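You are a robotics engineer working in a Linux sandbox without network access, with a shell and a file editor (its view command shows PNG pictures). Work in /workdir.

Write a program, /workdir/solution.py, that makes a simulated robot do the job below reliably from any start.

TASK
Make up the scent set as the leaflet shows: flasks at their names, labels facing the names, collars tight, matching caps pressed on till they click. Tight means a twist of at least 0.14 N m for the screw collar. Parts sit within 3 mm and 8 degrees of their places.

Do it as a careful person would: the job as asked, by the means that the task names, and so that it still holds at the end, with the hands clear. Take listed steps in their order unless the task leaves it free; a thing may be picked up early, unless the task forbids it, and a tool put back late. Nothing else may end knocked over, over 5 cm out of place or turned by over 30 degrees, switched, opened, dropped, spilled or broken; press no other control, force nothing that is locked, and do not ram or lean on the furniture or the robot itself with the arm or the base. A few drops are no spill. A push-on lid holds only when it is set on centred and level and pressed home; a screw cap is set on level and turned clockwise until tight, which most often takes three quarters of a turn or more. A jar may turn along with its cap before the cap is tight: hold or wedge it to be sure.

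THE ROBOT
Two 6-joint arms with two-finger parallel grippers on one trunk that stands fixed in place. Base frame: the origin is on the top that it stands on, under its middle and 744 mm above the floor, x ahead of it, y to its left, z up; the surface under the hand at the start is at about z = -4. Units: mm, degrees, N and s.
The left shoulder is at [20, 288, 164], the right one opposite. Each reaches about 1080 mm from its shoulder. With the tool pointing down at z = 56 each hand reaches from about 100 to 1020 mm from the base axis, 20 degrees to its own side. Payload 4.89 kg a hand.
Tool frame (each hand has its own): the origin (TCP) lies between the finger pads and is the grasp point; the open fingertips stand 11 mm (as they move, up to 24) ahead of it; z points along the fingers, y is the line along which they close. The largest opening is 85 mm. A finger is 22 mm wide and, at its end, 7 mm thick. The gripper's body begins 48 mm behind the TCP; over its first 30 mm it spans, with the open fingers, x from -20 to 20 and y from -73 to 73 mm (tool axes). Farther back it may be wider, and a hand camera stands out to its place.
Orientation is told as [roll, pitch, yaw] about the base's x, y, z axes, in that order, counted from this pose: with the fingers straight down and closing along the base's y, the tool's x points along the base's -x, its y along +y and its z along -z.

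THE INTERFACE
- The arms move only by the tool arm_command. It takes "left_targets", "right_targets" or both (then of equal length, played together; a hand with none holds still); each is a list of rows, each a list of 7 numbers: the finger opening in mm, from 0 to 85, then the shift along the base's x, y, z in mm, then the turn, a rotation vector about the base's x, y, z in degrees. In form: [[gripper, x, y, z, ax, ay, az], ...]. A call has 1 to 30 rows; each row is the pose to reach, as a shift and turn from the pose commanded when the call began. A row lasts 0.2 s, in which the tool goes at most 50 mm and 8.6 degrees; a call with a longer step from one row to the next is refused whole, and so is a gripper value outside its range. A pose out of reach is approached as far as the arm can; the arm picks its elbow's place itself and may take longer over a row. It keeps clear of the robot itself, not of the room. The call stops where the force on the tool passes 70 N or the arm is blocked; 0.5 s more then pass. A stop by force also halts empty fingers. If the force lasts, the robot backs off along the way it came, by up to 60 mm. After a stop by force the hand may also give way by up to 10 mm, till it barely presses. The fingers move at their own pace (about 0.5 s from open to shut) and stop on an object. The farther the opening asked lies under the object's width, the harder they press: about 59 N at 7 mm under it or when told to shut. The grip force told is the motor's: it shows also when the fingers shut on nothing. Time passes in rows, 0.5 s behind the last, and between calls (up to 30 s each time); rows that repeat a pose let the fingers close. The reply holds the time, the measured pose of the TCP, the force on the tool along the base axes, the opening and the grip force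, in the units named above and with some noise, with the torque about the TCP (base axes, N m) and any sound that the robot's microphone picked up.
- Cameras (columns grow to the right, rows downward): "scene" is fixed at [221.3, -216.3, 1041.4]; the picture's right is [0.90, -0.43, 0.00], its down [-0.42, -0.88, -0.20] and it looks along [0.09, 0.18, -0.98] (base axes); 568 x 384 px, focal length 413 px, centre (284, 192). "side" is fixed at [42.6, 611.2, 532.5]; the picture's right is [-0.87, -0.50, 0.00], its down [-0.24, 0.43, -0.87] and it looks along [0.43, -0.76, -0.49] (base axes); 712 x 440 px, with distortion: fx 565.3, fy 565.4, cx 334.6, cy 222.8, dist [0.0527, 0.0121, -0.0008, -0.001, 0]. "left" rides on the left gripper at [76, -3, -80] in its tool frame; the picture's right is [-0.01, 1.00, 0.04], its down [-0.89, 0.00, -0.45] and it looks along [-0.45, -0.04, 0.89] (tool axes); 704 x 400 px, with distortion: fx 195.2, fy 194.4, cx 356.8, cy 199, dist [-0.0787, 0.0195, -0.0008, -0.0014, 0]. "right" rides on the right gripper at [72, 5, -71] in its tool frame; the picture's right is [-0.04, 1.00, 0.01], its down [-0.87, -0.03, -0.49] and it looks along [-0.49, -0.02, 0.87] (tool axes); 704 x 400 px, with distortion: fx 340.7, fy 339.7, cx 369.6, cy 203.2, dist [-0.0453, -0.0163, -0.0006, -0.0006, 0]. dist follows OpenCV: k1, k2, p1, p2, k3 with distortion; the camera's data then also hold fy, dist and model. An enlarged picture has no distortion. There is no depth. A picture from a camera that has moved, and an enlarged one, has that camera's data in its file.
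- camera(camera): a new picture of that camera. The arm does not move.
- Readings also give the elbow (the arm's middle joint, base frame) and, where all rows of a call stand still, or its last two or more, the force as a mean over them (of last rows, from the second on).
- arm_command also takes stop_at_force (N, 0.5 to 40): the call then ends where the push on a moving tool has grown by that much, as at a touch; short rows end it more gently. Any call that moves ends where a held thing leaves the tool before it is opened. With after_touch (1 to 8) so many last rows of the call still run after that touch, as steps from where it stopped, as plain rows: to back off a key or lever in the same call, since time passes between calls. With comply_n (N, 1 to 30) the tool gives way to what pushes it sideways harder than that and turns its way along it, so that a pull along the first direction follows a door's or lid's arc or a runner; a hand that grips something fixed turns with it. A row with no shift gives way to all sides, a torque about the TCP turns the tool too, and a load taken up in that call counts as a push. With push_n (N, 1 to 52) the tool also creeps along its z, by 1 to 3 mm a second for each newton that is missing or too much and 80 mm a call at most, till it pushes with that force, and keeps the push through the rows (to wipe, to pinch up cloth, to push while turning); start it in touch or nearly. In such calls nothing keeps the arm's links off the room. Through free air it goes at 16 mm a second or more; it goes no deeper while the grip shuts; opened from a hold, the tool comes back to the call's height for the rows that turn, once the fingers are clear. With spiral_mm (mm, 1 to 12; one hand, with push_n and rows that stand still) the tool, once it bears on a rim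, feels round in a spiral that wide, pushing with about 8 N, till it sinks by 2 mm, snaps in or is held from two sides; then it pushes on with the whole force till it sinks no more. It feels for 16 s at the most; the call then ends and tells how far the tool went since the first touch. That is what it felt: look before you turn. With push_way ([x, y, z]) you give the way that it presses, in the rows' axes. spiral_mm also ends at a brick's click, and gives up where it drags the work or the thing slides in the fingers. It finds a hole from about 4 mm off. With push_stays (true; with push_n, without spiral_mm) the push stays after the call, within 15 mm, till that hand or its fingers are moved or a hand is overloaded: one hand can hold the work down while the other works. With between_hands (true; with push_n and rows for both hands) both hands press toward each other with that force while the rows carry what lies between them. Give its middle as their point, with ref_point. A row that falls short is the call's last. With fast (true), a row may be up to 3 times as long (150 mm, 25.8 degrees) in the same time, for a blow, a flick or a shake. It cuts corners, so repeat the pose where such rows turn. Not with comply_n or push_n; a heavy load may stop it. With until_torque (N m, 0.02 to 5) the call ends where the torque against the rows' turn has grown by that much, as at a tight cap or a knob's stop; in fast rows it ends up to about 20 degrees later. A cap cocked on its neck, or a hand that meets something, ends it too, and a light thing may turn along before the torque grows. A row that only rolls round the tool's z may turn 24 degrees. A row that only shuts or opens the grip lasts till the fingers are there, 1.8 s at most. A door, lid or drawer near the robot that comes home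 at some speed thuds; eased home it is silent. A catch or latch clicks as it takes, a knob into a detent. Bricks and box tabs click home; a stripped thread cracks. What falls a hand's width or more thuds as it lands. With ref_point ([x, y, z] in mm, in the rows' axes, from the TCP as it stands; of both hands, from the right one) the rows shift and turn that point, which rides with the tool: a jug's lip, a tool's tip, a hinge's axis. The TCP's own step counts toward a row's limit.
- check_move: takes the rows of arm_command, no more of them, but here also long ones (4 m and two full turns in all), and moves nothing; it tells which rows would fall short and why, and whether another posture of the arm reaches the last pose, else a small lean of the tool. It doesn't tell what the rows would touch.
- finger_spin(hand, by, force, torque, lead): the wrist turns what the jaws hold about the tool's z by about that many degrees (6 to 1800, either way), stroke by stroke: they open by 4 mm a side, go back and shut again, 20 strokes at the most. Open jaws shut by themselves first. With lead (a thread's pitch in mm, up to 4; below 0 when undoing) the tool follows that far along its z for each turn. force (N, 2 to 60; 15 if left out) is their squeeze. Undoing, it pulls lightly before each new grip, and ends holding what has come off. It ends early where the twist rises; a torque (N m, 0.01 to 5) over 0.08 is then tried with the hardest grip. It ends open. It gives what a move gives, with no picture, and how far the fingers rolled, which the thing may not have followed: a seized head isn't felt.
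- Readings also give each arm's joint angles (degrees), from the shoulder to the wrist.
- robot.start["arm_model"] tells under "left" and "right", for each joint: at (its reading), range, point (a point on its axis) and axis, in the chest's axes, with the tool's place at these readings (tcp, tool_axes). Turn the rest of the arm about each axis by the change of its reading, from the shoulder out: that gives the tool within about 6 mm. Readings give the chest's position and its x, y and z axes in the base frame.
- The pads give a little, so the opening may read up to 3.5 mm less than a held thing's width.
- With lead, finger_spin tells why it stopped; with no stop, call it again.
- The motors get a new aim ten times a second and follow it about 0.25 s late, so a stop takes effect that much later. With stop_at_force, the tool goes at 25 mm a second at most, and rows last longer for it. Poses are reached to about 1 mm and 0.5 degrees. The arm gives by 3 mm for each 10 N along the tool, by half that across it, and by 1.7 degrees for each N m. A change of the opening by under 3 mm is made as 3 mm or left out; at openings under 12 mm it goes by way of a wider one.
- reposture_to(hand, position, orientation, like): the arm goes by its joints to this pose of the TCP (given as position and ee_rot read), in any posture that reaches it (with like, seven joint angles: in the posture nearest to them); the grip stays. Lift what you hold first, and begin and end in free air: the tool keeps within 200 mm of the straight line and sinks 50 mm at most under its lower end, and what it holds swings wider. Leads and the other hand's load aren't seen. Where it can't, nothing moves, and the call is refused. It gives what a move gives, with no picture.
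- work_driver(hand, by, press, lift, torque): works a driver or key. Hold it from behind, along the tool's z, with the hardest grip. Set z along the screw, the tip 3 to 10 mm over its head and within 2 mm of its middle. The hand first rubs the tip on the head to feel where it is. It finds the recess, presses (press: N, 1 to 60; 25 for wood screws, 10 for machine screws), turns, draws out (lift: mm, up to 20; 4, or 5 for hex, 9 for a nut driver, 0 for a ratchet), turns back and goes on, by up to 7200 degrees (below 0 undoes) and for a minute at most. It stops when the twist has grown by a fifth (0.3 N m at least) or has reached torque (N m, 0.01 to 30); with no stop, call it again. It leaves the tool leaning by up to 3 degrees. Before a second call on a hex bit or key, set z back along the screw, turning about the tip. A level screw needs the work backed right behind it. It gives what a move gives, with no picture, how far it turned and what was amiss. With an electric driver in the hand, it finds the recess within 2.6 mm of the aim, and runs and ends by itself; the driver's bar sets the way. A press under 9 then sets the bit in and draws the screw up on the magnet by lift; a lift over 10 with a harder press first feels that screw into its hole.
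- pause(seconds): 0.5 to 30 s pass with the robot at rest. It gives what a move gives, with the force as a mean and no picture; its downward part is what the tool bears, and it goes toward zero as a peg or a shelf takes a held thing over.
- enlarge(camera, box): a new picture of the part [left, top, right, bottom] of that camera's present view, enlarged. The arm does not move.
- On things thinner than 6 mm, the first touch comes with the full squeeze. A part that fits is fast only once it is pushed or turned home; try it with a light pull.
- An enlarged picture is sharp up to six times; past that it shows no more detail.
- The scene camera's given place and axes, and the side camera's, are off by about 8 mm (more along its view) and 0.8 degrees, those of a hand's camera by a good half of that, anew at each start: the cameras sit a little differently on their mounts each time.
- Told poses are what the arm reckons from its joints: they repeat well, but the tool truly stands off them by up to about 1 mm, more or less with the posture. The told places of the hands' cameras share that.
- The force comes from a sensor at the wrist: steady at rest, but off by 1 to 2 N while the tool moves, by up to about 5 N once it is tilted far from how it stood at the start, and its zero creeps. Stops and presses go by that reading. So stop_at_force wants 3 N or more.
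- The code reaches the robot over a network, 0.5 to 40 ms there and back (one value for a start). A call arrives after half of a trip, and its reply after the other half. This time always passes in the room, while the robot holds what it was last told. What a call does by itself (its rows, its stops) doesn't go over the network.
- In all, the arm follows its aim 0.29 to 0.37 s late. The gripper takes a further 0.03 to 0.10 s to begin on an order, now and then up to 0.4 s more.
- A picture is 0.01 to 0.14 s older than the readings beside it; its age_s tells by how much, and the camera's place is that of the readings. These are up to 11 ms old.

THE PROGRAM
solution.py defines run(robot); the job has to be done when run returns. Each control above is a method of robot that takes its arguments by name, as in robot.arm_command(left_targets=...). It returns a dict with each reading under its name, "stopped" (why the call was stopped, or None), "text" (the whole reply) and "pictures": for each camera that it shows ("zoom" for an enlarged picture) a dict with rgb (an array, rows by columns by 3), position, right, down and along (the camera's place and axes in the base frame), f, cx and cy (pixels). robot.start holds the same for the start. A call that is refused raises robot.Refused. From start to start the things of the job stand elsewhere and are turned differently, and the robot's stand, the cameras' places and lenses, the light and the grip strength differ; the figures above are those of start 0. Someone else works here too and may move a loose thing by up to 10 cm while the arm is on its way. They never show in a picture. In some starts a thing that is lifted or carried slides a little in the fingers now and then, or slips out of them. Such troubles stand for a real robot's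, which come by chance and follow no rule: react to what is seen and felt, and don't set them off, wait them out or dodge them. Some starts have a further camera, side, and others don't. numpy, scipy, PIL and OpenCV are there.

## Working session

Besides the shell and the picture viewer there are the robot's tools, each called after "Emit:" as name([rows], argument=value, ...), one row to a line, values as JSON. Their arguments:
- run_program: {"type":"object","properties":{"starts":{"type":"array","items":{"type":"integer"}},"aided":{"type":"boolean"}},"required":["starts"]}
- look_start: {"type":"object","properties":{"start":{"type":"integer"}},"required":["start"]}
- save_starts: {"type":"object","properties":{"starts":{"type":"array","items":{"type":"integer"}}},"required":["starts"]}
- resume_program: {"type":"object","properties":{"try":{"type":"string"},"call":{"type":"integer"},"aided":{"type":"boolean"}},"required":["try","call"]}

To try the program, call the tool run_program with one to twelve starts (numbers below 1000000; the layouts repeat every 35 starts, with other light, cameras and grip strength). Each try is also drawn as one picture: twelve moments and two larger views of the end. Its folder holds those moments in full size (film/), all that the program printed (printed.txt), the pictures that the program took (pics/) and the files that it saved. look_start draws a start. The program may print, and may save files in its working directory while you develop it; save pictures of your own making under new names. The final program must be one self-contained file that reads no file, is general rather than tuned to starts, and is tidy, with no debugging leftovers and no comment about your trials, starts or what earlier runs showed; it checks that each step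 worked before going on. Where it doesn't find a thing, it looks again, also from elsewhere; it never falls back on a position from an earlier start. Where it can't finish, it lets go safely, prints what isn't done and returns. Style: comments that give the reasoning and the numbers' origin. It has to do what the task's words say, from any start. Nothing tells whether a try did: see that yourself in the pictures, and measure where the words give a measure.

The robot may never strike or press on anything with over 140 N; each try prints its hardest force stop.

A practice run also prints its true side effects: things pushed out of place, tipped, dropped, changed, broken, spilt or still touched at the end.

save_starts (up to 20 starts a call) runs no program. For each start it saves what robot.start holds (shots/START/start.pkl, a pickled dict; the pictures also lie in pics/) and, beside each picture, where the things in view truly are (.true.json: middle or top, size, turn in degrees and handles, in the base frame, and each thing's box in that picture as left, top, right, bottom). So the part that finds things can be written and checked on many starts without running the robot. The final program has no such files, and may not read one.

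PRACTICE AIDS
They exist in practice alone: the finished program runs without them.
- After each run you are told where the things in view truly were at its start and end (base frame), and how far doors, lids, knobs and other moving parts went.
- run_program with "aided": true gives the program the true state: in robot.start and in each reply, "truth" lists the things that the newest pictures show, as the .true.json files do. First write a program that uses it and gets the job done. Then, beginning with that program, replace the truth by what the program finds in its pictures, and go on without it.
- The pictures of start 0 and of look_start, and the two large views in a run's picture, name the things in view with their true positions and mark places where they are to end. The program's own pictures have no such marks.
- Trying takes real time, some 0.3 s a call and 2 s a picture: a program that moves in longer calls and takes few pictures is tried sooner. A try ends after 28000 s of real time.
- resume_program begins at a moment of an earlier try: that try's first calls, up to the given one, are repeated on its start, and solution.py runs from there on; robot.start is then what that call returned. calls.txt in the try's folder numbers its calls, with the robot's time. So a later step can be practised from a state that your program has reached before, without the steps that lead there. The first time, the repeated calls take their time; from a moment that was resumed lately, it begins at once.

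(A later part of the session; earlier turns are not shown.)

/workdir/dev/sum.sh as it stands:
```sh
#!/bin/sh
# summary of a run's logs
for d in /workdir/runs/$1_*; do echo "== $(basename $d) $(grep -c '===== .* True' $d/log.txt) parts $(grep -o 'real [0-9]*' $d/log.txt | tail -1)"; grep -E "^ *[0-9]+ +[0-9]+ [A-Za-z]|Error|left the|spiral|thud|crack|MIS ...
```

Emit:
run_program(starts=[16,31,3,4,8,12,13,15,18,19,20,21], aided=true)

```text
start 16: the program ran to its end; ended at 1319 s after 1009 calls; force stops 0; side effects: none; picture: runs/025_start16/film.png
truly, at the start (base frame, mm): rose flask middle [313.0, 484.0, 33.0], turned 140.0 degrees; spray pump middle [406.0, 399.0, 54.0], turned -86.0 degrees; violet flask middle [243.0, 287.0, 44.0], turned -106.0 degrees; spray pump middle [410.0, 351.0, 54.0], turned -86.0 degrees; lime flask middle [322.0, 292.0, 44.0], turned -51.0 degrees; spray pump middle [413.0, 304.0, 54.0], turned -39.0 degrees; amber flask middle [215.0, 391.0, 44.0], turned 50.0 degrees; spray pump middle [417.0, 256.0, 54.0], turned -129.0 degrees; screw collar middle [264.0, -83.0, 21.0], turned -86.0 degrees; pink flask cap middle [445.0, -70.0, 25.0], turned 133.0 degrees; screw collar middle [256.0, -177.0, 21.0], turned -137.0 degrees; purple flask cap middle [425.0, -147.0, 25.0], turned 166.0 degrees; screw collar middle [331.0, -79.0, 21.0], turned -86.0 degrees; green flask cap middle [385.0, -269.0, 14.0], turned 31.0 degrees; screw collar middle [369.0, -18.0, 21.0], turned -176.0 degrees; orange flask cap middle [327.0, -183.0, 25.0], turned 133.0 degrees
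truly, at the end (base frame, mm): rose flask middle [273.0, 196.0, 53.0], turned -86.0 degrees; spray pump middle [277.0, 131.0, 71.0], turned -165.0 degrees; violet flask middle [277.0, 131.0, 53.0], turned -87.0 degrees; spray pump middle [286.0, 3.0, 71.0], turned 150.0 degrees; lime flask middle [282.0, 67.0, 53.0], turned -87.0 degrees; spray pump middle [273.0, 196.0, 71.0], turned -24.0 degrees; amber flask middle [286.0, 3.0, 53.0], turned -87.0 degrees; spray pump middle [282.0, 67.0, 71.0], turned 154.0 degrees; screw collar middle [286.0, 3.0, 87.0], turned -1.0 degrees; pink flask cap middle [273.0, 196.0, 107.0], turned -163.0 degrees; screw collar middle [273.0, 196.0, 87.0], turned 64.0 degrees; purple flask cap middle [277.0, 131.0, 107.0], turned -164.0 degrees; screw collar middle [282.0, 67.0, 87.0], turned 116.0 degrees; green flask cap middle [282.0, 67.0, 107.0], turned 165.0 degrees; screw collar middle [277.0, 131.0, 87.0], turned -17.0 degrees; orange flask cap middle [286.0, 3.0, 107.0], turned 163.0 degrees

start 31: the program ran to its end; ended at 1607 s after 2570 calls; force stops 0; side effects: none; picture: runs/025_start31/film.png
truly, at the start (base frame, mm): rose flask middle [264.0, 503.0, 10.0], turned -173.0 degrees; spray pump middle [419.0, 419.0, 49.0], turned 47.0 degrees; violet flask middle [157.0, 379.0, 27.0], turned -69.0 degrees; spray pump middle [423.0, 371.0, 49.0], turned -85.0 degrees; lime flask middle [334.0, 310.0, 38.0], turned -50.0 degrees; spray pump middle [427.0, 323.0, 49.0], turned 129.0 degrees; amber flask middle [214.0, 407.0, 38.0], turned 22.0 degrees; spray pump middle [430.0, 275.0, 49.0], turned -85.0 degrees; screw collar middle [280.0, -71.0, 15.0], turned -85.0 degrees; pink flask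 cap middle [442.0, -164.0, 19.0], turned 106.0 degrees; screw collar middle [433.0, 78.0, 15.0], turned 85.0 degrees; purple flask cap middle [278.0, -168.0, 19.0], turned 103.0 degrees; screw collar middle [347.0, -65.0, 15.0], turned -85.0 degrees; green flask cap middle [424.0, -105.0, 19.0], turned -174.0 degrees; screw collar middle [352.0, -128.0, 15.0], turned -85.0 degrees; orange flask cap middle [391.0, 54.0, 19.0], turned -121.0 degrees
truly, at the end (base frame, mm): rose flask middle [286.0, 212.0, 48.0], turned -86.0 degrees; spray pump middle [296.0, 82.0, 66.0], turned -76.0 degrees; violet flask middle [157.0, 379.0, 27.0], turned -69.0 degrees; spray pump middle [423.0, 371.0, 49.0], turned -85.0 degrees; lime flask middle [296.0, 82.0, 48.0], turned -85.0 degrees; spray pump middle [285.0, 212.0, 66.0], turned 37.0 degrees; amber flask middle [302.0, 17.0, 48.0], turned -85.0 degrees; spray pump middle [302.0, 16.0, 66.0], turned -176.0 degrees; screw collar middle [296.0, 82.0, 82.0], turned -83.0 degrees; pink flask cap middle [286.0, 212.0, 102.0], turned -86.0 degrees; screw collar middle [302.0, 17.0, 82.0], turned 102.0 degrees; purple flask cap middle [278.0, -168.0, 19.0], turned 103.0 degrees; screw collar middle [347.0, -65.0, 15.0], turned -85.0 degrees; green flask cap middle [296.0, 82.0, 102.0], turned -143.0 degrees; screw collar middle [286.0, 212.0, 82.0], turned -70.0 degrees; orange flask cap middle [302.0, 17.0, 102.0], turned -121.0 degrees

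start 3: the program ran to its end; ended at 1433 s after 1098 calls; force stops 0; side effects: none; picture: runs/025_start3/film.png
truly, at the start (base frame, mm): rose flask middle [301.0, 202.0, 44.0], turned 35.0 degrees; spray pump middle [449.0, 199.0, 55.0], turned -92.0 degrees; violet flask middle [267.0, 103.0, 44.0], turned -112.0 degrees; spray pump middle [447.0, 150.0, 55.0], turned 81.0 degrees; lime flask middle [349.0, 100.0, 44.0], turned -57.0 degrees; spray pump middle [445.0, 101.0, 55.0], turned -66.0 degrees; amber flask middle [249.0, 223.0, 44.0], turned 136.0 degrees; spray pump middle [443.0, 52.0, 55.0], turned -92.0 degrees; screw collar middle [247.0, -280.0, 21.0], turned -92.0 degrees; pink flask cap middle [434.0, -285.0, 25.0], turned 150.0 degrees; screw collar middle [291.0, -387.0, 21.0], turned 3.0 degrees; purple flask cap middle [321.0, -420.0, 25.0], turned -92.0 degrees; screw collar middle [398.0, -166.0, 21.0], turned -96.0 degrees; green flask cap middle [355.0, -499.0, 14.0], turned -56.0 degrees; screw collar middle [346.0, -241.0, 21.0], turned 131.0 degrees; orange flask cap middle [413.0, -374.0, 25.0], turned 64.0 degrees
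truly, at the end (base frame, mm): rose flask middle [288.0, 6.0, 54.0], turned -92.0 degrees; spray pump middle [281.0, -128.0, 73.0], turned -106.0 degrees; violet flask middle [285.0, -62.0, 54.0], turned -92.0 degrees; spray pump middle [285.0, -62.0, 73.0], turned 113.0 degrees; lime flask middle [282.0, -127.0, 54.0], turned -92.0 degrees; spray pump middle [288.0, 5.0, 73.0], turned -96.0 degrees; amber flask middle [279.0, -194.0, 54.0], turned -92.0 degrees; spray pump middle [279.0, -194.0, 73.0], turned -93.0 degrees; screw collar middle [285.0, -62.0, 89.0], turned 122.0 degrees; pink flask cap middle [288.0, 6.0, 110.0], turned -170.0 degrees; screw collar middle [288.0, 6.0, 89.0], turned -179.0 degrees; purple flask cap middle [285.0, -62.0, 110.0], turned -17.0 degrees; screw collar middle [282.0, -127.0, 89.0], turned 38.0 degrees; green flask cap middle [282.0, -127.0, 110.0], turned 65.0 degrees; screw collar middle [279.0, -194.0, 89.0], turned -99.0 degrees; orange flask cap middle [279.0, -194.0, 110.0], turned 100.0 degrees

start 4: the program ran to its end; ended at 1378 s after 962 calls; force stops 0; side effects: none; picture: runs/025_start4/film.png
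truly, at the start (base frame, mm): rose flask middle [347.0, 304.0, 24.0], turned -23.0 degrees; spray pump middle [427.0, 200.0, 44.0], turned -89.0 degrees; violet flask middle [258.0, 98.0, 34.0], turned -109.0 degrees; spray pump middle [428.0, 152.0, 44.0], turned -89.0 degrees; lime flask middle [337.0, 99.0, 34.0], turned -54.0 degrees; spray pump middle [428.0, 105.0, 44.0], turned -89.0 degrees; amber flask middle [281.0, 215.0, 34.0], turned -82.0 degrees; spray pump middle [429.0, 58.0, 44.0], turned -89.0 degrees; screw collar middle [258.0, -271.0, 11.0], turned -89.0 degrees; pink flask cap middle [385.0, -268.0, 15.0], turned 140.0 degrees; screw collar middle [259.0, -333.0, 11.0], turned -89.0 degrees; purple flask cap middle [445.0, -161.0, 15.0], turned -6.0 degrees; screw collar middle [325.0, -270.0, 11.0], turned -89.0 degrees; green flask cap middle [399.0, -492.0, 5.0], turned 67.0 degrees; screw collar middle [326.0, -332.0, 11.0], turned -89.0 degrees; orange flask cap middle [396.0, -306.0, 15.0], turned 72.0 degrees
truly, at the end (base frame, mm): rose flask middle [282.0, 5.0, 44.0], turned -89.0 degrees; spray pump middle [284.0, -123.0, 61.0], turned -61.0 degrees; violet flask middle [283.0, -58.0, 44.0], turned -89.0 degrees; spray pump middle [282.0, -58.0, 61.0], turned -75.0 degrees; lime flask middle [284.0, -123.0, 44.0], turned -90.0 degrees; spray pump middle [281.0, 6.0, 61.0], turned -104.0 degrees; amber flask middle [285.0, -187.0, 44.0], turned -90.0 degrees; spray pump middle [285.0, -187.0, 61.0], turned -121.0 degrees; screw collar middle [284.0, -123.0, 77.0], turned -10.0 degrees; pink flask cap middle [282.0, 5.0, 97.0], turned -96.0 degrees; screw collar middle [282.0, 5.0, 77.0], turned 79.0 degrees; purple flask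 cap middle [283.0, -58.0, 97.0], turned 9.0 degrees; screw collar middle [285.0, -187.0, 77.0], turned 49.0 degrees; green flask cap middle [284.0, -123.0, 97.0], turned -179.0 degrees; screw collar middle [283.0, -58.0, 77.0], turned 108.0 degrees; orange flask cap middle [285.0, -187.0, 97.0], turned 87.0 degrees

start 8: the program ran to its end; ended at 1333 s after 1066 calls; force stops 0; side effects: none; picture: runs/025_start8/film.png
truly, at the start (base frame, mm): rose flask middle [317.0, 258.0, 39.0], turned -111.0 degrees; spray pump middle [396.0, 239.0, 50.0], turned -90.0 degrees; violet flask middle [220.0, 135.0, 39.0], turned -110.0 degrees; spray pump middle [397.0, 190.0, 50.0], turned -90.0 degrees; lime flask middle [302.0, 135.0, 39.0], turned -55.0 degrees; spray pump middle [397.0, 141.0, 50.0], turned -90.0 degrees; amber flask middle [236.0, 239.0, 39.0], turned 46.0 degrees; spray pump middle [397.0, 92.0, 50.0], turned -90.0 degrees; screw collar middle [217.0, -248.0, 15.0], turned -90.0 degrees; pink flask cap middle [316.0, -228.0, 20.0], turned 63.0 degrees; screw collar middle [218.0, -312.0, 15.0], turned -90.0 degrees; purple flask cap middle [273.0, -333.0, 20.0], turned -60.0 degrees; screw collar middle [437.0, -188.0, 15.0], turned 15.0 degrees; green flask cap middle [339.0, -311.0, 20.0], turned -166.0 degrees; screw collar middle [376.0, -392.0, 15.0], turned -170.0 degrees; orange flask cap middle [419.0, -254.0, 20.0], turned 72.0 degrees
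truly, at the end (base frame, mm): rose flask middle [245.0, 39.0, 49.0], turned -90.0 degrees; spray pump middle [245.0, 39.0, 68.0], turned -166.0 degrees; violet flask middle [245.0, -27.0, 49.0], turned -90.0 degrees; spray pump middle [246.0, -28.0, 68.0], turned -74.0 degrees; lime flask middle [246.0, -94.0, 49.0], turned -90.0 degrees; spray pump middle [246.0, -94.0, 68.0], turned -104.0 degrees; amber flask middle [246.0, -161.0, 49.0], turned -90.0 degrees; spray pump middle [245.0, -162.0, 68.0], turned -61.0 degrees; screw collar middle [246.0, -94.0, 84.0], turned -60.0 degrees; pink flask cap middle [245.0, 39.0, 104.0], turned 92.0 degrees; screw collar middle [245.0, -27.0, 84.0], turned 94.0 degrees; purple flask cap middle [245.0, -27.0, 104.0], turned -5.0 degrees; screw collar middle [246.0, -161.0, 84.0], turned 109.0 degrees; green flask cap middle [246.0, -94.0, 104.0], turned -121.0 degrees; screw collar middle [245.0, 39.0, 84.0], turned 46.0 degrees; orange flask cap middle [246.0, -161.0, 104.0], turned 72.0 degrees

start 12: the program ran to its end; ended at 1384 s after 938 calls; force stops 0; side effects: none; picture: runs/025_start12/film.png
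truly, at the start (base frame, mm): rose flask middle [298.0, 349.0, 37.0], turned -32.0 degrees; spray pump middle [434.0, 317.0, 48.0], turned 155.0 degrees; violet flask middle [265.0, 202.0, 37.0], turned -106.0 degrees; spray pump middle [438.0, 268.0, 48.0], turned 102.0 degrees; lime flask middle [347.0, 208.0, 37.0], turned -51.0 degrees; spray pump middle [441.0, 219.0, 48.0], turned 80.0 degrees; amber flask middle [156.0, 293.0, 26.0], turned 61.0 degrees; spray pump middle [445.0, 171.0, 48.0], turned -87.0 degrees; screw collar middle [287.0, -180.0, 13.0], turned -86.0 degrees; pink flask cap middle [374.0, -287.0, 18.0], turned -112.0 degrees; screw collar middle [458.0, -117.0, 13.0], turned 140.0 degrees; purple flask cap middle [275.0, -265.0, 18.0], turned 75.0 degrees; screw collar middle [356.0, -175.0, 13.0], turned -86.0 degrees; green flask cap middle [406.0, -380.0, 7.0], turned 149.0 degrees; screw collar middle [474.0, -158.0, 13.0], turned -81.0 degrees; orange flask cap middle [452.0, -299.0, 18.0], turned 30.0 degrees
truly, at the end (base frame, mm): rose flask middle [296.0, 109.0, 47.0], turned -86.0 degrees; spray pump middle [306.0, -25.0, 66.0], turned 172.0 degrees; violet flask middle [301.0, 42.0, 47.0], turned -86.0 degrees; spray pump middle [310.0, -91.0, 66.0], turned 116.0 degrees; lime flask middle [305.0, -25.0, 47.0], turned -87.0 degrees; spray pump middle [296.0, 109.0, 66.0], turned 111.0 degrees; amber flask middle [310.0, -91.0, 47.0], turned -87.0 degrees; spray pump middle [301.0, 42.0, 66.0], turned -162.0 degrees; screw collar middle [296.0, 109.0, 82.0], turned 54.0 degrees; pink flask cap middle [296.0, 109.0, 102.0], turned -67.0 degrees; screw collar middle [305.0, -25.0, 82.0], turned 25.0 degrees; purple flask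 cap middle [301.0, 42.0, 102.0], turned 120.0 degrees; screw collar middle [301.0, 42.0, 82.0], turned 130.0 degrees; green flask cap middle [305.0, -25.0, 102.0], turned -76.0 degrees; screw collar middle [310.0, -91.0, 82.0], turned 138.0 degrees; orange flask cap middle [310.0, -91.0, 102.0], turned 74.0 degrees

start 13: the program ran to its end; ended at 1310 s after 1006 calls; force stops 0; side effects: none; picture: runs/025_start13/film.png
truly, at the start (base frame, mm): rose flask middle [351.0, 340.0, 35.0], turned 110.0 degrees; spray pump middle [435.0, 299.0, 46.0], turned -87.0 degrees; violet flask middle [275.0, 288.0, 35.0], turned -47.0 degrees; spray pump middle [438.0, 251.0, 46.0], turned 107.0 degrees; lime flask middle [347.0, 193.0, 35.0], turned -52.0 degrees; spray pump middle [441.0, 203.0, 46.0], turned -87.0 degrees; amber flask middle [229.0, 314.0, 35.0], turned -115.0 degrees; spray pump middle [443.0, 155.0, 46.0], turned -113.0 degrees; screw collar middle [284.0, -187.0, 12.0], turned -87.0 degrees; pink flask cap middle [448.0, -308.0, 16.0], turned 178.0 degrees; screw collar middle [246.0, -279.0, 12.0], turned 8.0 degrees; purple flask cap middle [422.0, -56.0, 16.0], turned -111.0 degrees; screw collar middle [351.0, -184.0, 12.0], turned -87.0 degrees; green flask cap middle [461.0, -187.0, 16.0], turned -74.0 degrees; screw collar middle [355.0, -246.0, 12.0], turned -87.0 degrees; orange flask cap middle [437.0, -256.0, 16.0], turned 90.0 degrees
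truly, at the end (base frame, mm): rose flask middle [297.0, 96.0, 45.0], turned -87.0 degrees; spray pump middle [304.0, -36.0, 63.0], turned -96.0 degrees; violet flask middle [300.0, 30.0, 45.0], turned -87.0 degrees; spray pump middle [300.0, 30.0, 63.0], turned 90.0 degrees; lime flask middle [304.0, -35.0, 45.0], turned -87.0 degrees; spray pump middle [297.0, 96.0, 63.0], turned -98.0 degrees; amber flask middle [308.0, -101.0, 45.0], turned -87.0 degrees; spray pump middle [307.0, -101.0, 63.0], turned -68.0 degrees; screw collar middle [308.0, -101.0, 79.0], turned -12.0 degrees; pink flask cap middle [297.0, 96.0, 99.0], turned -123.0 degrees; screw collar middle [297.0, 96.0, 79.0], turned -1.0 degrees; purple flask cap middle [300.0, 30.0, 99.0], turned -96.0 degrees; screw collar middle [304.0, -35.0, 79.0], turned 58.0 degrees; green flask cap middle [304.0, -35.0, 99.0], turned -28.0 degrees; screw collar middle [300.0, 30.0, 79.0], turned 0.0 degrees; orange flask cap middle [308.0, -101.0, 99.0], turned 120.0 degrees

start 15: the program ran to its end; ended at 1153 s after 890 calls; force stops 0; side effects: none; picture: runs/025_start15/film.png
truly, at the start (base frame, mm): rose flask middle [278.0, 269.0, 38.0], turned -160.0 degrees; spray pump middle [456.0, 220.0, 48.0], turned -95.0 degrees; violet flask middle [282.0, 137.0, 38.0], turned -115.0 degrees; spray pump middle [452.0, 174.0, 48.0], turned 139.0 degrees; lime flask middle [358.0, 131.0, 38.0], turned -60.0 degrees; spray pump middle [448.0, 128.0, 48.0], turned 29.0 degrees; amber flask middle [378.0, 257.0, 38.0], turned 109.0 degrees; spray pump middle [444.0, 82.0, 48.0], turned 27.0 degrees; screw collar middle [247.0, -222.0, 16.0], turned -95.0 degrees; pink flask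 cap middle [382.0, -275.0, 20.0], turned 148.0 degrees; screw collar middle [277.0, -355.0, 16.0], turned 104.0 degrees; purple flask cap middle [408.0, -310.0, 20.0], turned 106.0 degrees; screw collar middle [311.0, -227.0, 16.0], turned -95.0 degrees; green flask cap middle [335.0, -428.0, 9.0], turned 48.0 degrees; screw collar middle [306.0, -287.0, 16.0], turned -95.0 degrees; orange flask cap middle [414.0, -142.0, 20.0], turned 8.0 degrees
truly, at the end (base frame, mm): rose flask middle [296.0, 46.0, 47.0], turned -96.0 degrees; spray pump middle [281.0, -142.0, 65.0], turned -94.0 degrees; violet flask middle [291.0, -17.0, 47.0], turned -95.0 degrees; spray pump middle [292.0, -17.0, 65.0], turned -136.0 degrees; lime flask middle [286.0, -79.0, 47.0], turned -95.0 degrees; spray pump middle [296.0, 46.0, 65.0], turned -79.0 degrees; amber flask middle [281.0, -142.0, 47.0], turned -95.0 degrees; spray pump middle [286.0, -80.0, 65.0], turned 57.0 degrees; screw collar middle [291.0, -17.0, 80.0], turned -86.0 degrees; pink flask cap middle [296.0, 46.0, 99.0], turned -134.0 degrees; screw collar middle [296.0, 46.0, 80.0], turned -79.0 degrees; purple flask cap middle [291.0, -17.0, 99.0], turned 151.0 degrees; screw collar middle [281.0, -142.0, 80.0], turned -28.0 degrees; green flask cap middle [286.0, -79.0, 99.0], turned 168.0 degrees; screw collar middle [286.0, -79.0, 80.0], turned 44.0 degrees; orange flask cap middle [281.0, -142.0, 99.0], turned 23.0 degrees

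start 18: the program ran to its end; ended at 1473 s after 1264 calls; force stops 0; side effects: none; picture: runs/025_start18/film.png
truly, at the start (base frame, mm): rose flask middle [326.0, 204.0, 35.0], turned 47.0 degrees; spray pump middle [415.0, 147.0, 46.0], turned -25.0 degrees; violet flask middle [241.0, 41.0, 35.0], turned -109.0 degrees; spray pump middle [416.0, 98.0, 46.0], turned -89.0 degrees; lime flask middle [322.0, 43.0, 35.0], turned -54.0 degrees; spray pump middle [417.0, 49.0, 46.0], turned -89.0 degrees; amber flask middle [152.0, 170.0, 25.0], turned 177.0 degrees; spray pump middle [418.0, 0.0, 46.0], turned -89.0 degrees; screw collar middle [243.0, -340.0, 12.0], turned -89.0 degrees; pink flask cap middle [394.0, -477.0, 16.0], turned 118.0 degrees; screw collar middle [214.0, -440.0, 12.0], turned 53.0 degrees; purple flask cap middle [287.0, -424.0, 16.0], turned 31.0 degrees; screw collar middle [343.0, -323.0, 12.0], turned 10.0 degrees; green flask cap middle [377.0, -183.0, 16.0], turned 122.0 degrees; screw collar middle [371.0, -375.0, 12.0], turned -49.0 degrees; orange flask cap middle [427.0, -286.0, 16.0], turned 17.0 degrees
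truly, at the end (base frame, mm): rose flask middle [267.0, -54.0, 45.0], turned -90.0 degrees; spray pump middle [270.0, -187.0, 64.0], turned 4.0 degrees; violet flask middle [267.0, -120.0, 45.0], turned -89.0 degrees; spray pump middle [268.0, -120.0, 64.0], turned -48.0 degrees; lime flask middle [269.0, -186.0, 45.0], turned -89.0 degrees; spray pump middle [266.0, -54.0, 64.0], turned -58.0 degrees; amber flask middle [271.0, -253.0, 45.0], turned -89.0 degrees; spray pump middle [271.0, -253.0, 64.0], turned -59.0 degrees; screw collar middle [269.0, -186.0, 80.0], turned -174.0 degrees; pink flask cap middle [267.0, -54.0, 100.0], turned -99.0 degrees; screw collar middle [271.0, -253.0, 80.0], turned -141.0 degrees; purple flask cap middle [267.0, -120.0, 100.0], turned 104.0 degrees; screw collar middle [267.0, -120.0, 80.0], turned -157.0 degrees; green flask cap middle [269.0, -186.0, 100.0], turned 95.0 degrees; screw collar middle [267.0, -54.0, 80.0], turned -176.0 degrees; orange flask cap middle [271.0, -253.0, 100.0], turned 28.0 degrees

start 19: the program ran to its end; ended at 1268 s after 931 calls; force stops 0; side effects: none; picture: runs/025_start19/film.png
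truly, at the start (base frame, mm): rose flask middle [282.0, 316.0, 43.0], turned 9.0 degrees; spray pump middle [431.0, 301.0, 54.0], turned -26.0 degrees; violet flask middle [258.0, 190.0, 43.0], turned -107.0 degrees; spray pump middle [433.0, 252.0, 54.0], turned -87.0 degrees; lime flask middle [340.0, 193.0, 43.0], turned -52.0 degrees; spray pump middle [435.0, 203.0, 54.0], turned 143.0 degrees; amber flask middle [208.0, 299.0, 43.0], turned 112.0 degrees; spray pump middle [437.0, 153.0, 54.0], turned -172.0 degrees; screw collar middle [270.0, -194.0, 20.0], turned -87.0 degrees; pink flask cap middle [444.0, -85.0, 24.0], turned 2.0 degrees; screw collar middle [392.0, -278.0, 20.0], turned -142.0 degrees; purple flask cap middle [262.0, -329.0, 24.0], turned 50.0 degrees; screw collar middle [339.0, -191.0, 20.0], turned -87.0 degrees; green flask cap middle [435.0, -360.0, 24.0], turned -177.0 degrees; screw collar middle [342.0, -254.0, 20.0], turned -87.0 degrees; orange flask cap middle [400.0, -188.0, 24.0], turned 10.0 degrees
truly, at the end (base frame, mm): rose flask middle [287.0, 95.0, 53.0], turned -88.0 degrees; violet flask middle [289.0, 28.0, 53.0], turned -88.0 degrees; spray pump middle [295.0, -105.0, 72.0], turned -101.0 degrees; lime flask middle [293.0, -39.0, 53.0], turned -87.0 degrees; spray pump middle [286.0, 95.0, 72.0], turned 141.0 degrees; amber flask middle [295.0, -105.0, 53.0], turned -87.0 degrees; spray pump middle [292.0, -39.0, 72.0], turned -126.0 degrees; screw collar middle [289.0, 28.0, 88.0], turned -129.0 degrees; pink flask cap middle [287.0, 95.0, 109.0], turned 32.0 degrees; screw collar middle [287.0, 95.0, 88.0], turned -93.0 degrees; purple flask cap middle [289.0, 28.0, 109.0], turned -6.0 degrees; screw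 collar middle [295.0, -105.0, 88.0], turned -145.0 degrees; green flask cap middle [293.0, -39.0, 109.0], turned -102.0 degrees; screw collar middle [293.0, -39.0, 88.0], turned -6.0 degrees; orange flask cap middle [295.0, -105.0, 109.0], turned 25.0 degrees; scent set leaflet middle [616.0, 24.0, 131.0], turned -87.0 degrees

start 20: the program ran to its end; ended at 1377 s after 900 calls; force stops 0; side effects: none; picture: runs/025_start20/film.png
truly, at the start (base frame, mm): rose flask middle [325.0, 291.0, 39.0], turned 177.0 degrees; spray pump middle [404.0, 275.0, 49.0], turned -3.0 degrees; violet flask middle [239.0, 162.0, 39.0], turned -106.0 degrees; spray pump middle [407.0, 227.0, 49.0], turned -66.0 degrees; lime flask middle [318.0, 168.0, 39.0], turned -51.0 degrees; spray pump middle [411.0, 179.0, 49.0], turned 177.0 degrees; amber flask middle [226.0, 288.0, 39.0], turned -133.0 degrees; spray pump middle [414.0, 131.0, 49.0], turned 46.0 degrees; screw collar middle [262.0, -212.0, 16.0], turned -86.0 degrees; pink flask cap middle [326.0, -334.0, 20.0], turned -124.0 degrees; screw collar middle [266.0, -274.0, 16.0], turned -86.0 degrees; purple flask cap middle [382.0, -242.0, 20.0], turned 44.0 degrees; screw collar middle [407.0, -306.0, 16.0], turned -53.0 degrees; green flask cap middle [393.0, -364.0, 20.0], turned -165.0 degrees; screw collar middle [396.0, -93.0, 16.0], turned 166.0 degrees; orange flask cap middle [426.0, -194.0, 20.0], turned 143.0 degrees
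truly, at the end (base frame, mm): rose flask middle [269.0, 70.0, 48.0], turned -86.0 degrees; spray pump middle [274.0, 5.0, 67.0], turned 12.0 degrees; violet flask middle [274.0, 5.0, 48.0], turned -86.0 degrees; spray pump middle [279.0, -60.0, 67.0], turned -170.0 degrees; lime flask middle [279.0, -60.0, 48.0], turned -86.0 degrees; spray pump middle [269.0, 70.0, 67.0], turned 159.0 degrees; amber flask middle [284.0, -125.0, 48.0], turned -86.0 degrees; spray pump middle [284.0, -124.0, 67.0], turned 105.0 degrees; screw collar middle [284.0, -125.0, 82.0], turned -5.0 degrees; pink flask cap middle [269.0, 70.0, 102.0], turned -79.0 degrees; screw collar middle [274.0, 5.0, 82.0], turned 77.0 degrees; purple flask cap middle [274.0, 5.0, 102.0], turned 90.0 degrees; screw collar middle [269.0, 70.0, 82.0], turned 178.0 degrees; green flask cap middle [279.0, -60.0, 102.0], turned -45.0 degrees; screw collar middle [279.0, -60.0, 82.0], turned -76.0 degrees; orange flask cap middle [284.0, -125.0, 102.0], turned 158.0 degrees

start 21: the program ran to its end; ended at 2063 s after 1718 calls; force stops 0; side effects: none; picture: runs/025_start21/film.png
truly, at the start (base frame, mm): rose flask middle [309.0, 243.0, 32.0], turned 149.0 degrees; spray pump middle [427.0, 150.0, 52.0], turned -161.0 degrees; violet flask middle [164.0, 108.0, 32.0], turned -79.0 degrees; spray pump middle [432.0, 104.0, 52.0], turned -83.0 degrees; lime flask middle [348.0, 42.0, 42.0], turned -48.0 degrees; spray pump middle [438.0, 57.0, 52.0], turned -83.0 degrees; amber flask middle [215.0, 178.0, 42.0], turned -169.0 degrees; spray pump middle [443.0, 11.0, 52.0], turned -83.0 degrees; screw collar middle [310.0, -329.0, 20.0], turned -83.0 degrees; pink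 flask cap middle [471.0, -250.0, 23.0], turned -11.0 degrees; screw collar middle [318.0, -390.0, 20.0], turned -83.0 degrees; purple flask cap middle [467.0, -431.0, 23.0], turned -8.0 degrees; screw collar middle [394.0, -249.0, 20.0], turned 117.0 degrees; green flask cap middle [485.0, -184.0, 23.0], turned 149.0 degrees; screw collar middle [383.0, -382.0, 20.0], turned -83.0 degrees; orange flask cap middle [455.0, -385.0, 23.0], turned -2.0 degrees
truly, at the end (base frame, mm): rose flask middle [305.0, -55.0, 51.0], turned -83.0 degrees; spray pump middle [312.0, -118.0, 69.0], turned -148.0 degrees; violet flask middle [313.0, -118.0, 51.0], turned -84.0 degrees; spray pump middle [320.0, -182.0, 69.0], turned -68.0 degrees; lime flask middle [320.0, -182.0, 51.0], turned -84.0 degrees; spray pump middle [305.0, -55.0, 69.0], turned -68.0 degrees; amber flask middle [362.0, 106.0, 42.0], turned 172.0 degrees; spray pump middle [444.0, 11.0, 52.0], turned -83.0 degrees; screw collar middle [320.0, -182.0, 85.0], turned -53.0 degrees; pink flask cap middle [305.0, -55.0, 104.0], turned -27.0 degrees; screw collar middle [305.0, -55.0, 85.0], turned -7.0 degrees; purple flask cap middle [313.0, -118.0, 104.0], turned 51.0 degrees; screw collar middle [394.0, -249.0, 20.0], turned 117.0 degrees; green flask cap middle [320.0, -182.0, 104.0], turned 179.0 degrees; screw collar middle [313.0, -118.0, 85.0], turned -80.0 degrees; orange flask cap middle [455.0, -385.0, 23.0], turned -2.0 degrees
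```

```bash
cd /workdir && dev/sum.sh 025 200 10 | sed 's/  */ /g'
```

```text
== 025_start12 16 parts real 3102
 446 423 feel pump try 0 gap 47.3 MISS
 452 427 feel pump try 1 gap 47.4 MISS
 457 431 feel pump try 2 gap 47.5 MISS
 463 435 feel pump try 3 gap 46.8 MISS
 849 611 lime collar: the hand met something on its way down to the collar
1384 937 VERDICT OK worst 0.7 tray moved d[0.4 0.0 0.0]
== 025_start13 16 parts real 2853
 963 729 amber collar: the fingers, 0 mm apart, don't hold the collar
1310 1005 VERDICT OK worst 0.9 tray moved d[ 0.8 0.2 -0.0]
== 025_start15 16 parts real 2620
 233 227 feel flask try 0 gap 2.5 MISS
1152 889 VERDICT OK worst 1.4 tray moved d[0.7 0.5 0.0]
== 025_start16 16 parts real 2902
 789 614 lime collar: the fingers, 0 mm apart, don't hold the collar
1140 831 rose cap: the cap has not clicked
1319 1008 VERDICT OK worst 0.9 tray moved d[ 0.8 0.3 -0.0] r[-0.0 -0.0 -0.2]
== 025_start18 16 parts real 3394
 822 617 lime collar: the fingers, 0 mm apart, don't hold the collar
 923 775 feel collar try 0 gap 4.9 MISS
 925 777 feel collar try 1 gap 4.8 MISS
1312 1097 violet cap: the cap has not clicked
1426 1219 feel cap try 0 gap 3.6 MISS
1439 1231 amber cap: the cap has not clicked
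1472 1263 VERDICT OK worst 1.7 tray moved d[-0.3 0.0 0.0] r[-0.0 0.0 -0.3]
== 025_start19 16 parts real 2949
1268 930 VERDICT OK worst 0.9 tray moved d[ 0.4 -0.1 -0.0]
== 025_start20 16 parts real 3214
 531 493 feel collar try 0 gap 3.0 MISS
 534 495 feel collar try 1 gap 2.9 MISS
 537 497 feel collar try 2 gap 2.8 MISS
 540 499 feel collar try 3 gap 2.8 MISS
 542 501 feel collar try 4 gap 2.9 MISS
 545 503 feel collar try 5 gap 2.6 MISS
 547 505 feel collar try 6 gap 2.8 MISS
 550 507 feel collar try 7 gap 2.8 MISS
 553 509 feel collar try 8 gap 2.9 MISS
 556 511 feel collar try 9 gap 2.9 MISS
== 025_start21 12 parts real 4042
 402 358 amber flask: the flask does not stay standing
 608 550 amber flask: the flask does not stay standing
 792 729 amber flask: the fingers, 44 mm apart, don't hold the flask
 851 796 amber flask: the fingers, 44 mm apart, don't hold the flask
1080 996 amber flask: the flask does not stay standing
1267 1176 amber flask: the fingers, 44 mm apart, don't hold the flask
1324 1243 amber flask: the fingers, 44 mm apart, don't hold the flask
2063 1717 VERDICT [('amber flask', 3, [35.0, 351.0, -10.0], 0), ('spray pump', 3, [-7.0, 63.0, -1.0], 0), ('screw collar', 3, [-7.0, 63.0, -0.0], 0), ('orange flask cap', 3, [128.0, -140.0, -81.0], 0)
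== 025_start3 16 parts real 3221
1194 842 rose cap: the cap has not clicked
1324 975 lime cap: the cap has not clicked
1402 1066 amber cap: the cap has not clicked
1433 1097 VERDICT OK worst 1.1 tray moved d[ 0.6 -0.1 0.0]
== 025_start31 12 parts real 3676
 313 389 violet flask: the left hand can't get at the flask
 575 862 violet flask: the left hand can't get at the flask
 629 1045 violet flask: the right hand can't get at the flask
 763 1684 violet flask: the left hand can't get at the flask
 821 2064 violet flask: the right hand can't get at the flask
1606 2569 VERDICT [('violet flask', 1, [-133.0, 232.0, -20.0], 0), ('spray pump', 1, [-5.0, 65.0, 1.0], 0), ('screw collar', 1, [-4.0, 65.0, 1.0], 0), ('purple flask cap', 1, [-12.0, -315.0, -82.0], 0
== 025_start4 16 parts real 3110
1249 839 lime cap: the fingers, 0 mm apart, don't hold the cap
1378 961 VERDICT OK worst 1.9 tray moved d[-0.9 0.2 0.0]
== 025_start8 16 parts real 2967
1303 1039 amber cap: the cap sits 3.2 mm too high
1333 1065 VERDICT OK worst 1.5 tray moved d[0.3 0.0 0.0]
```

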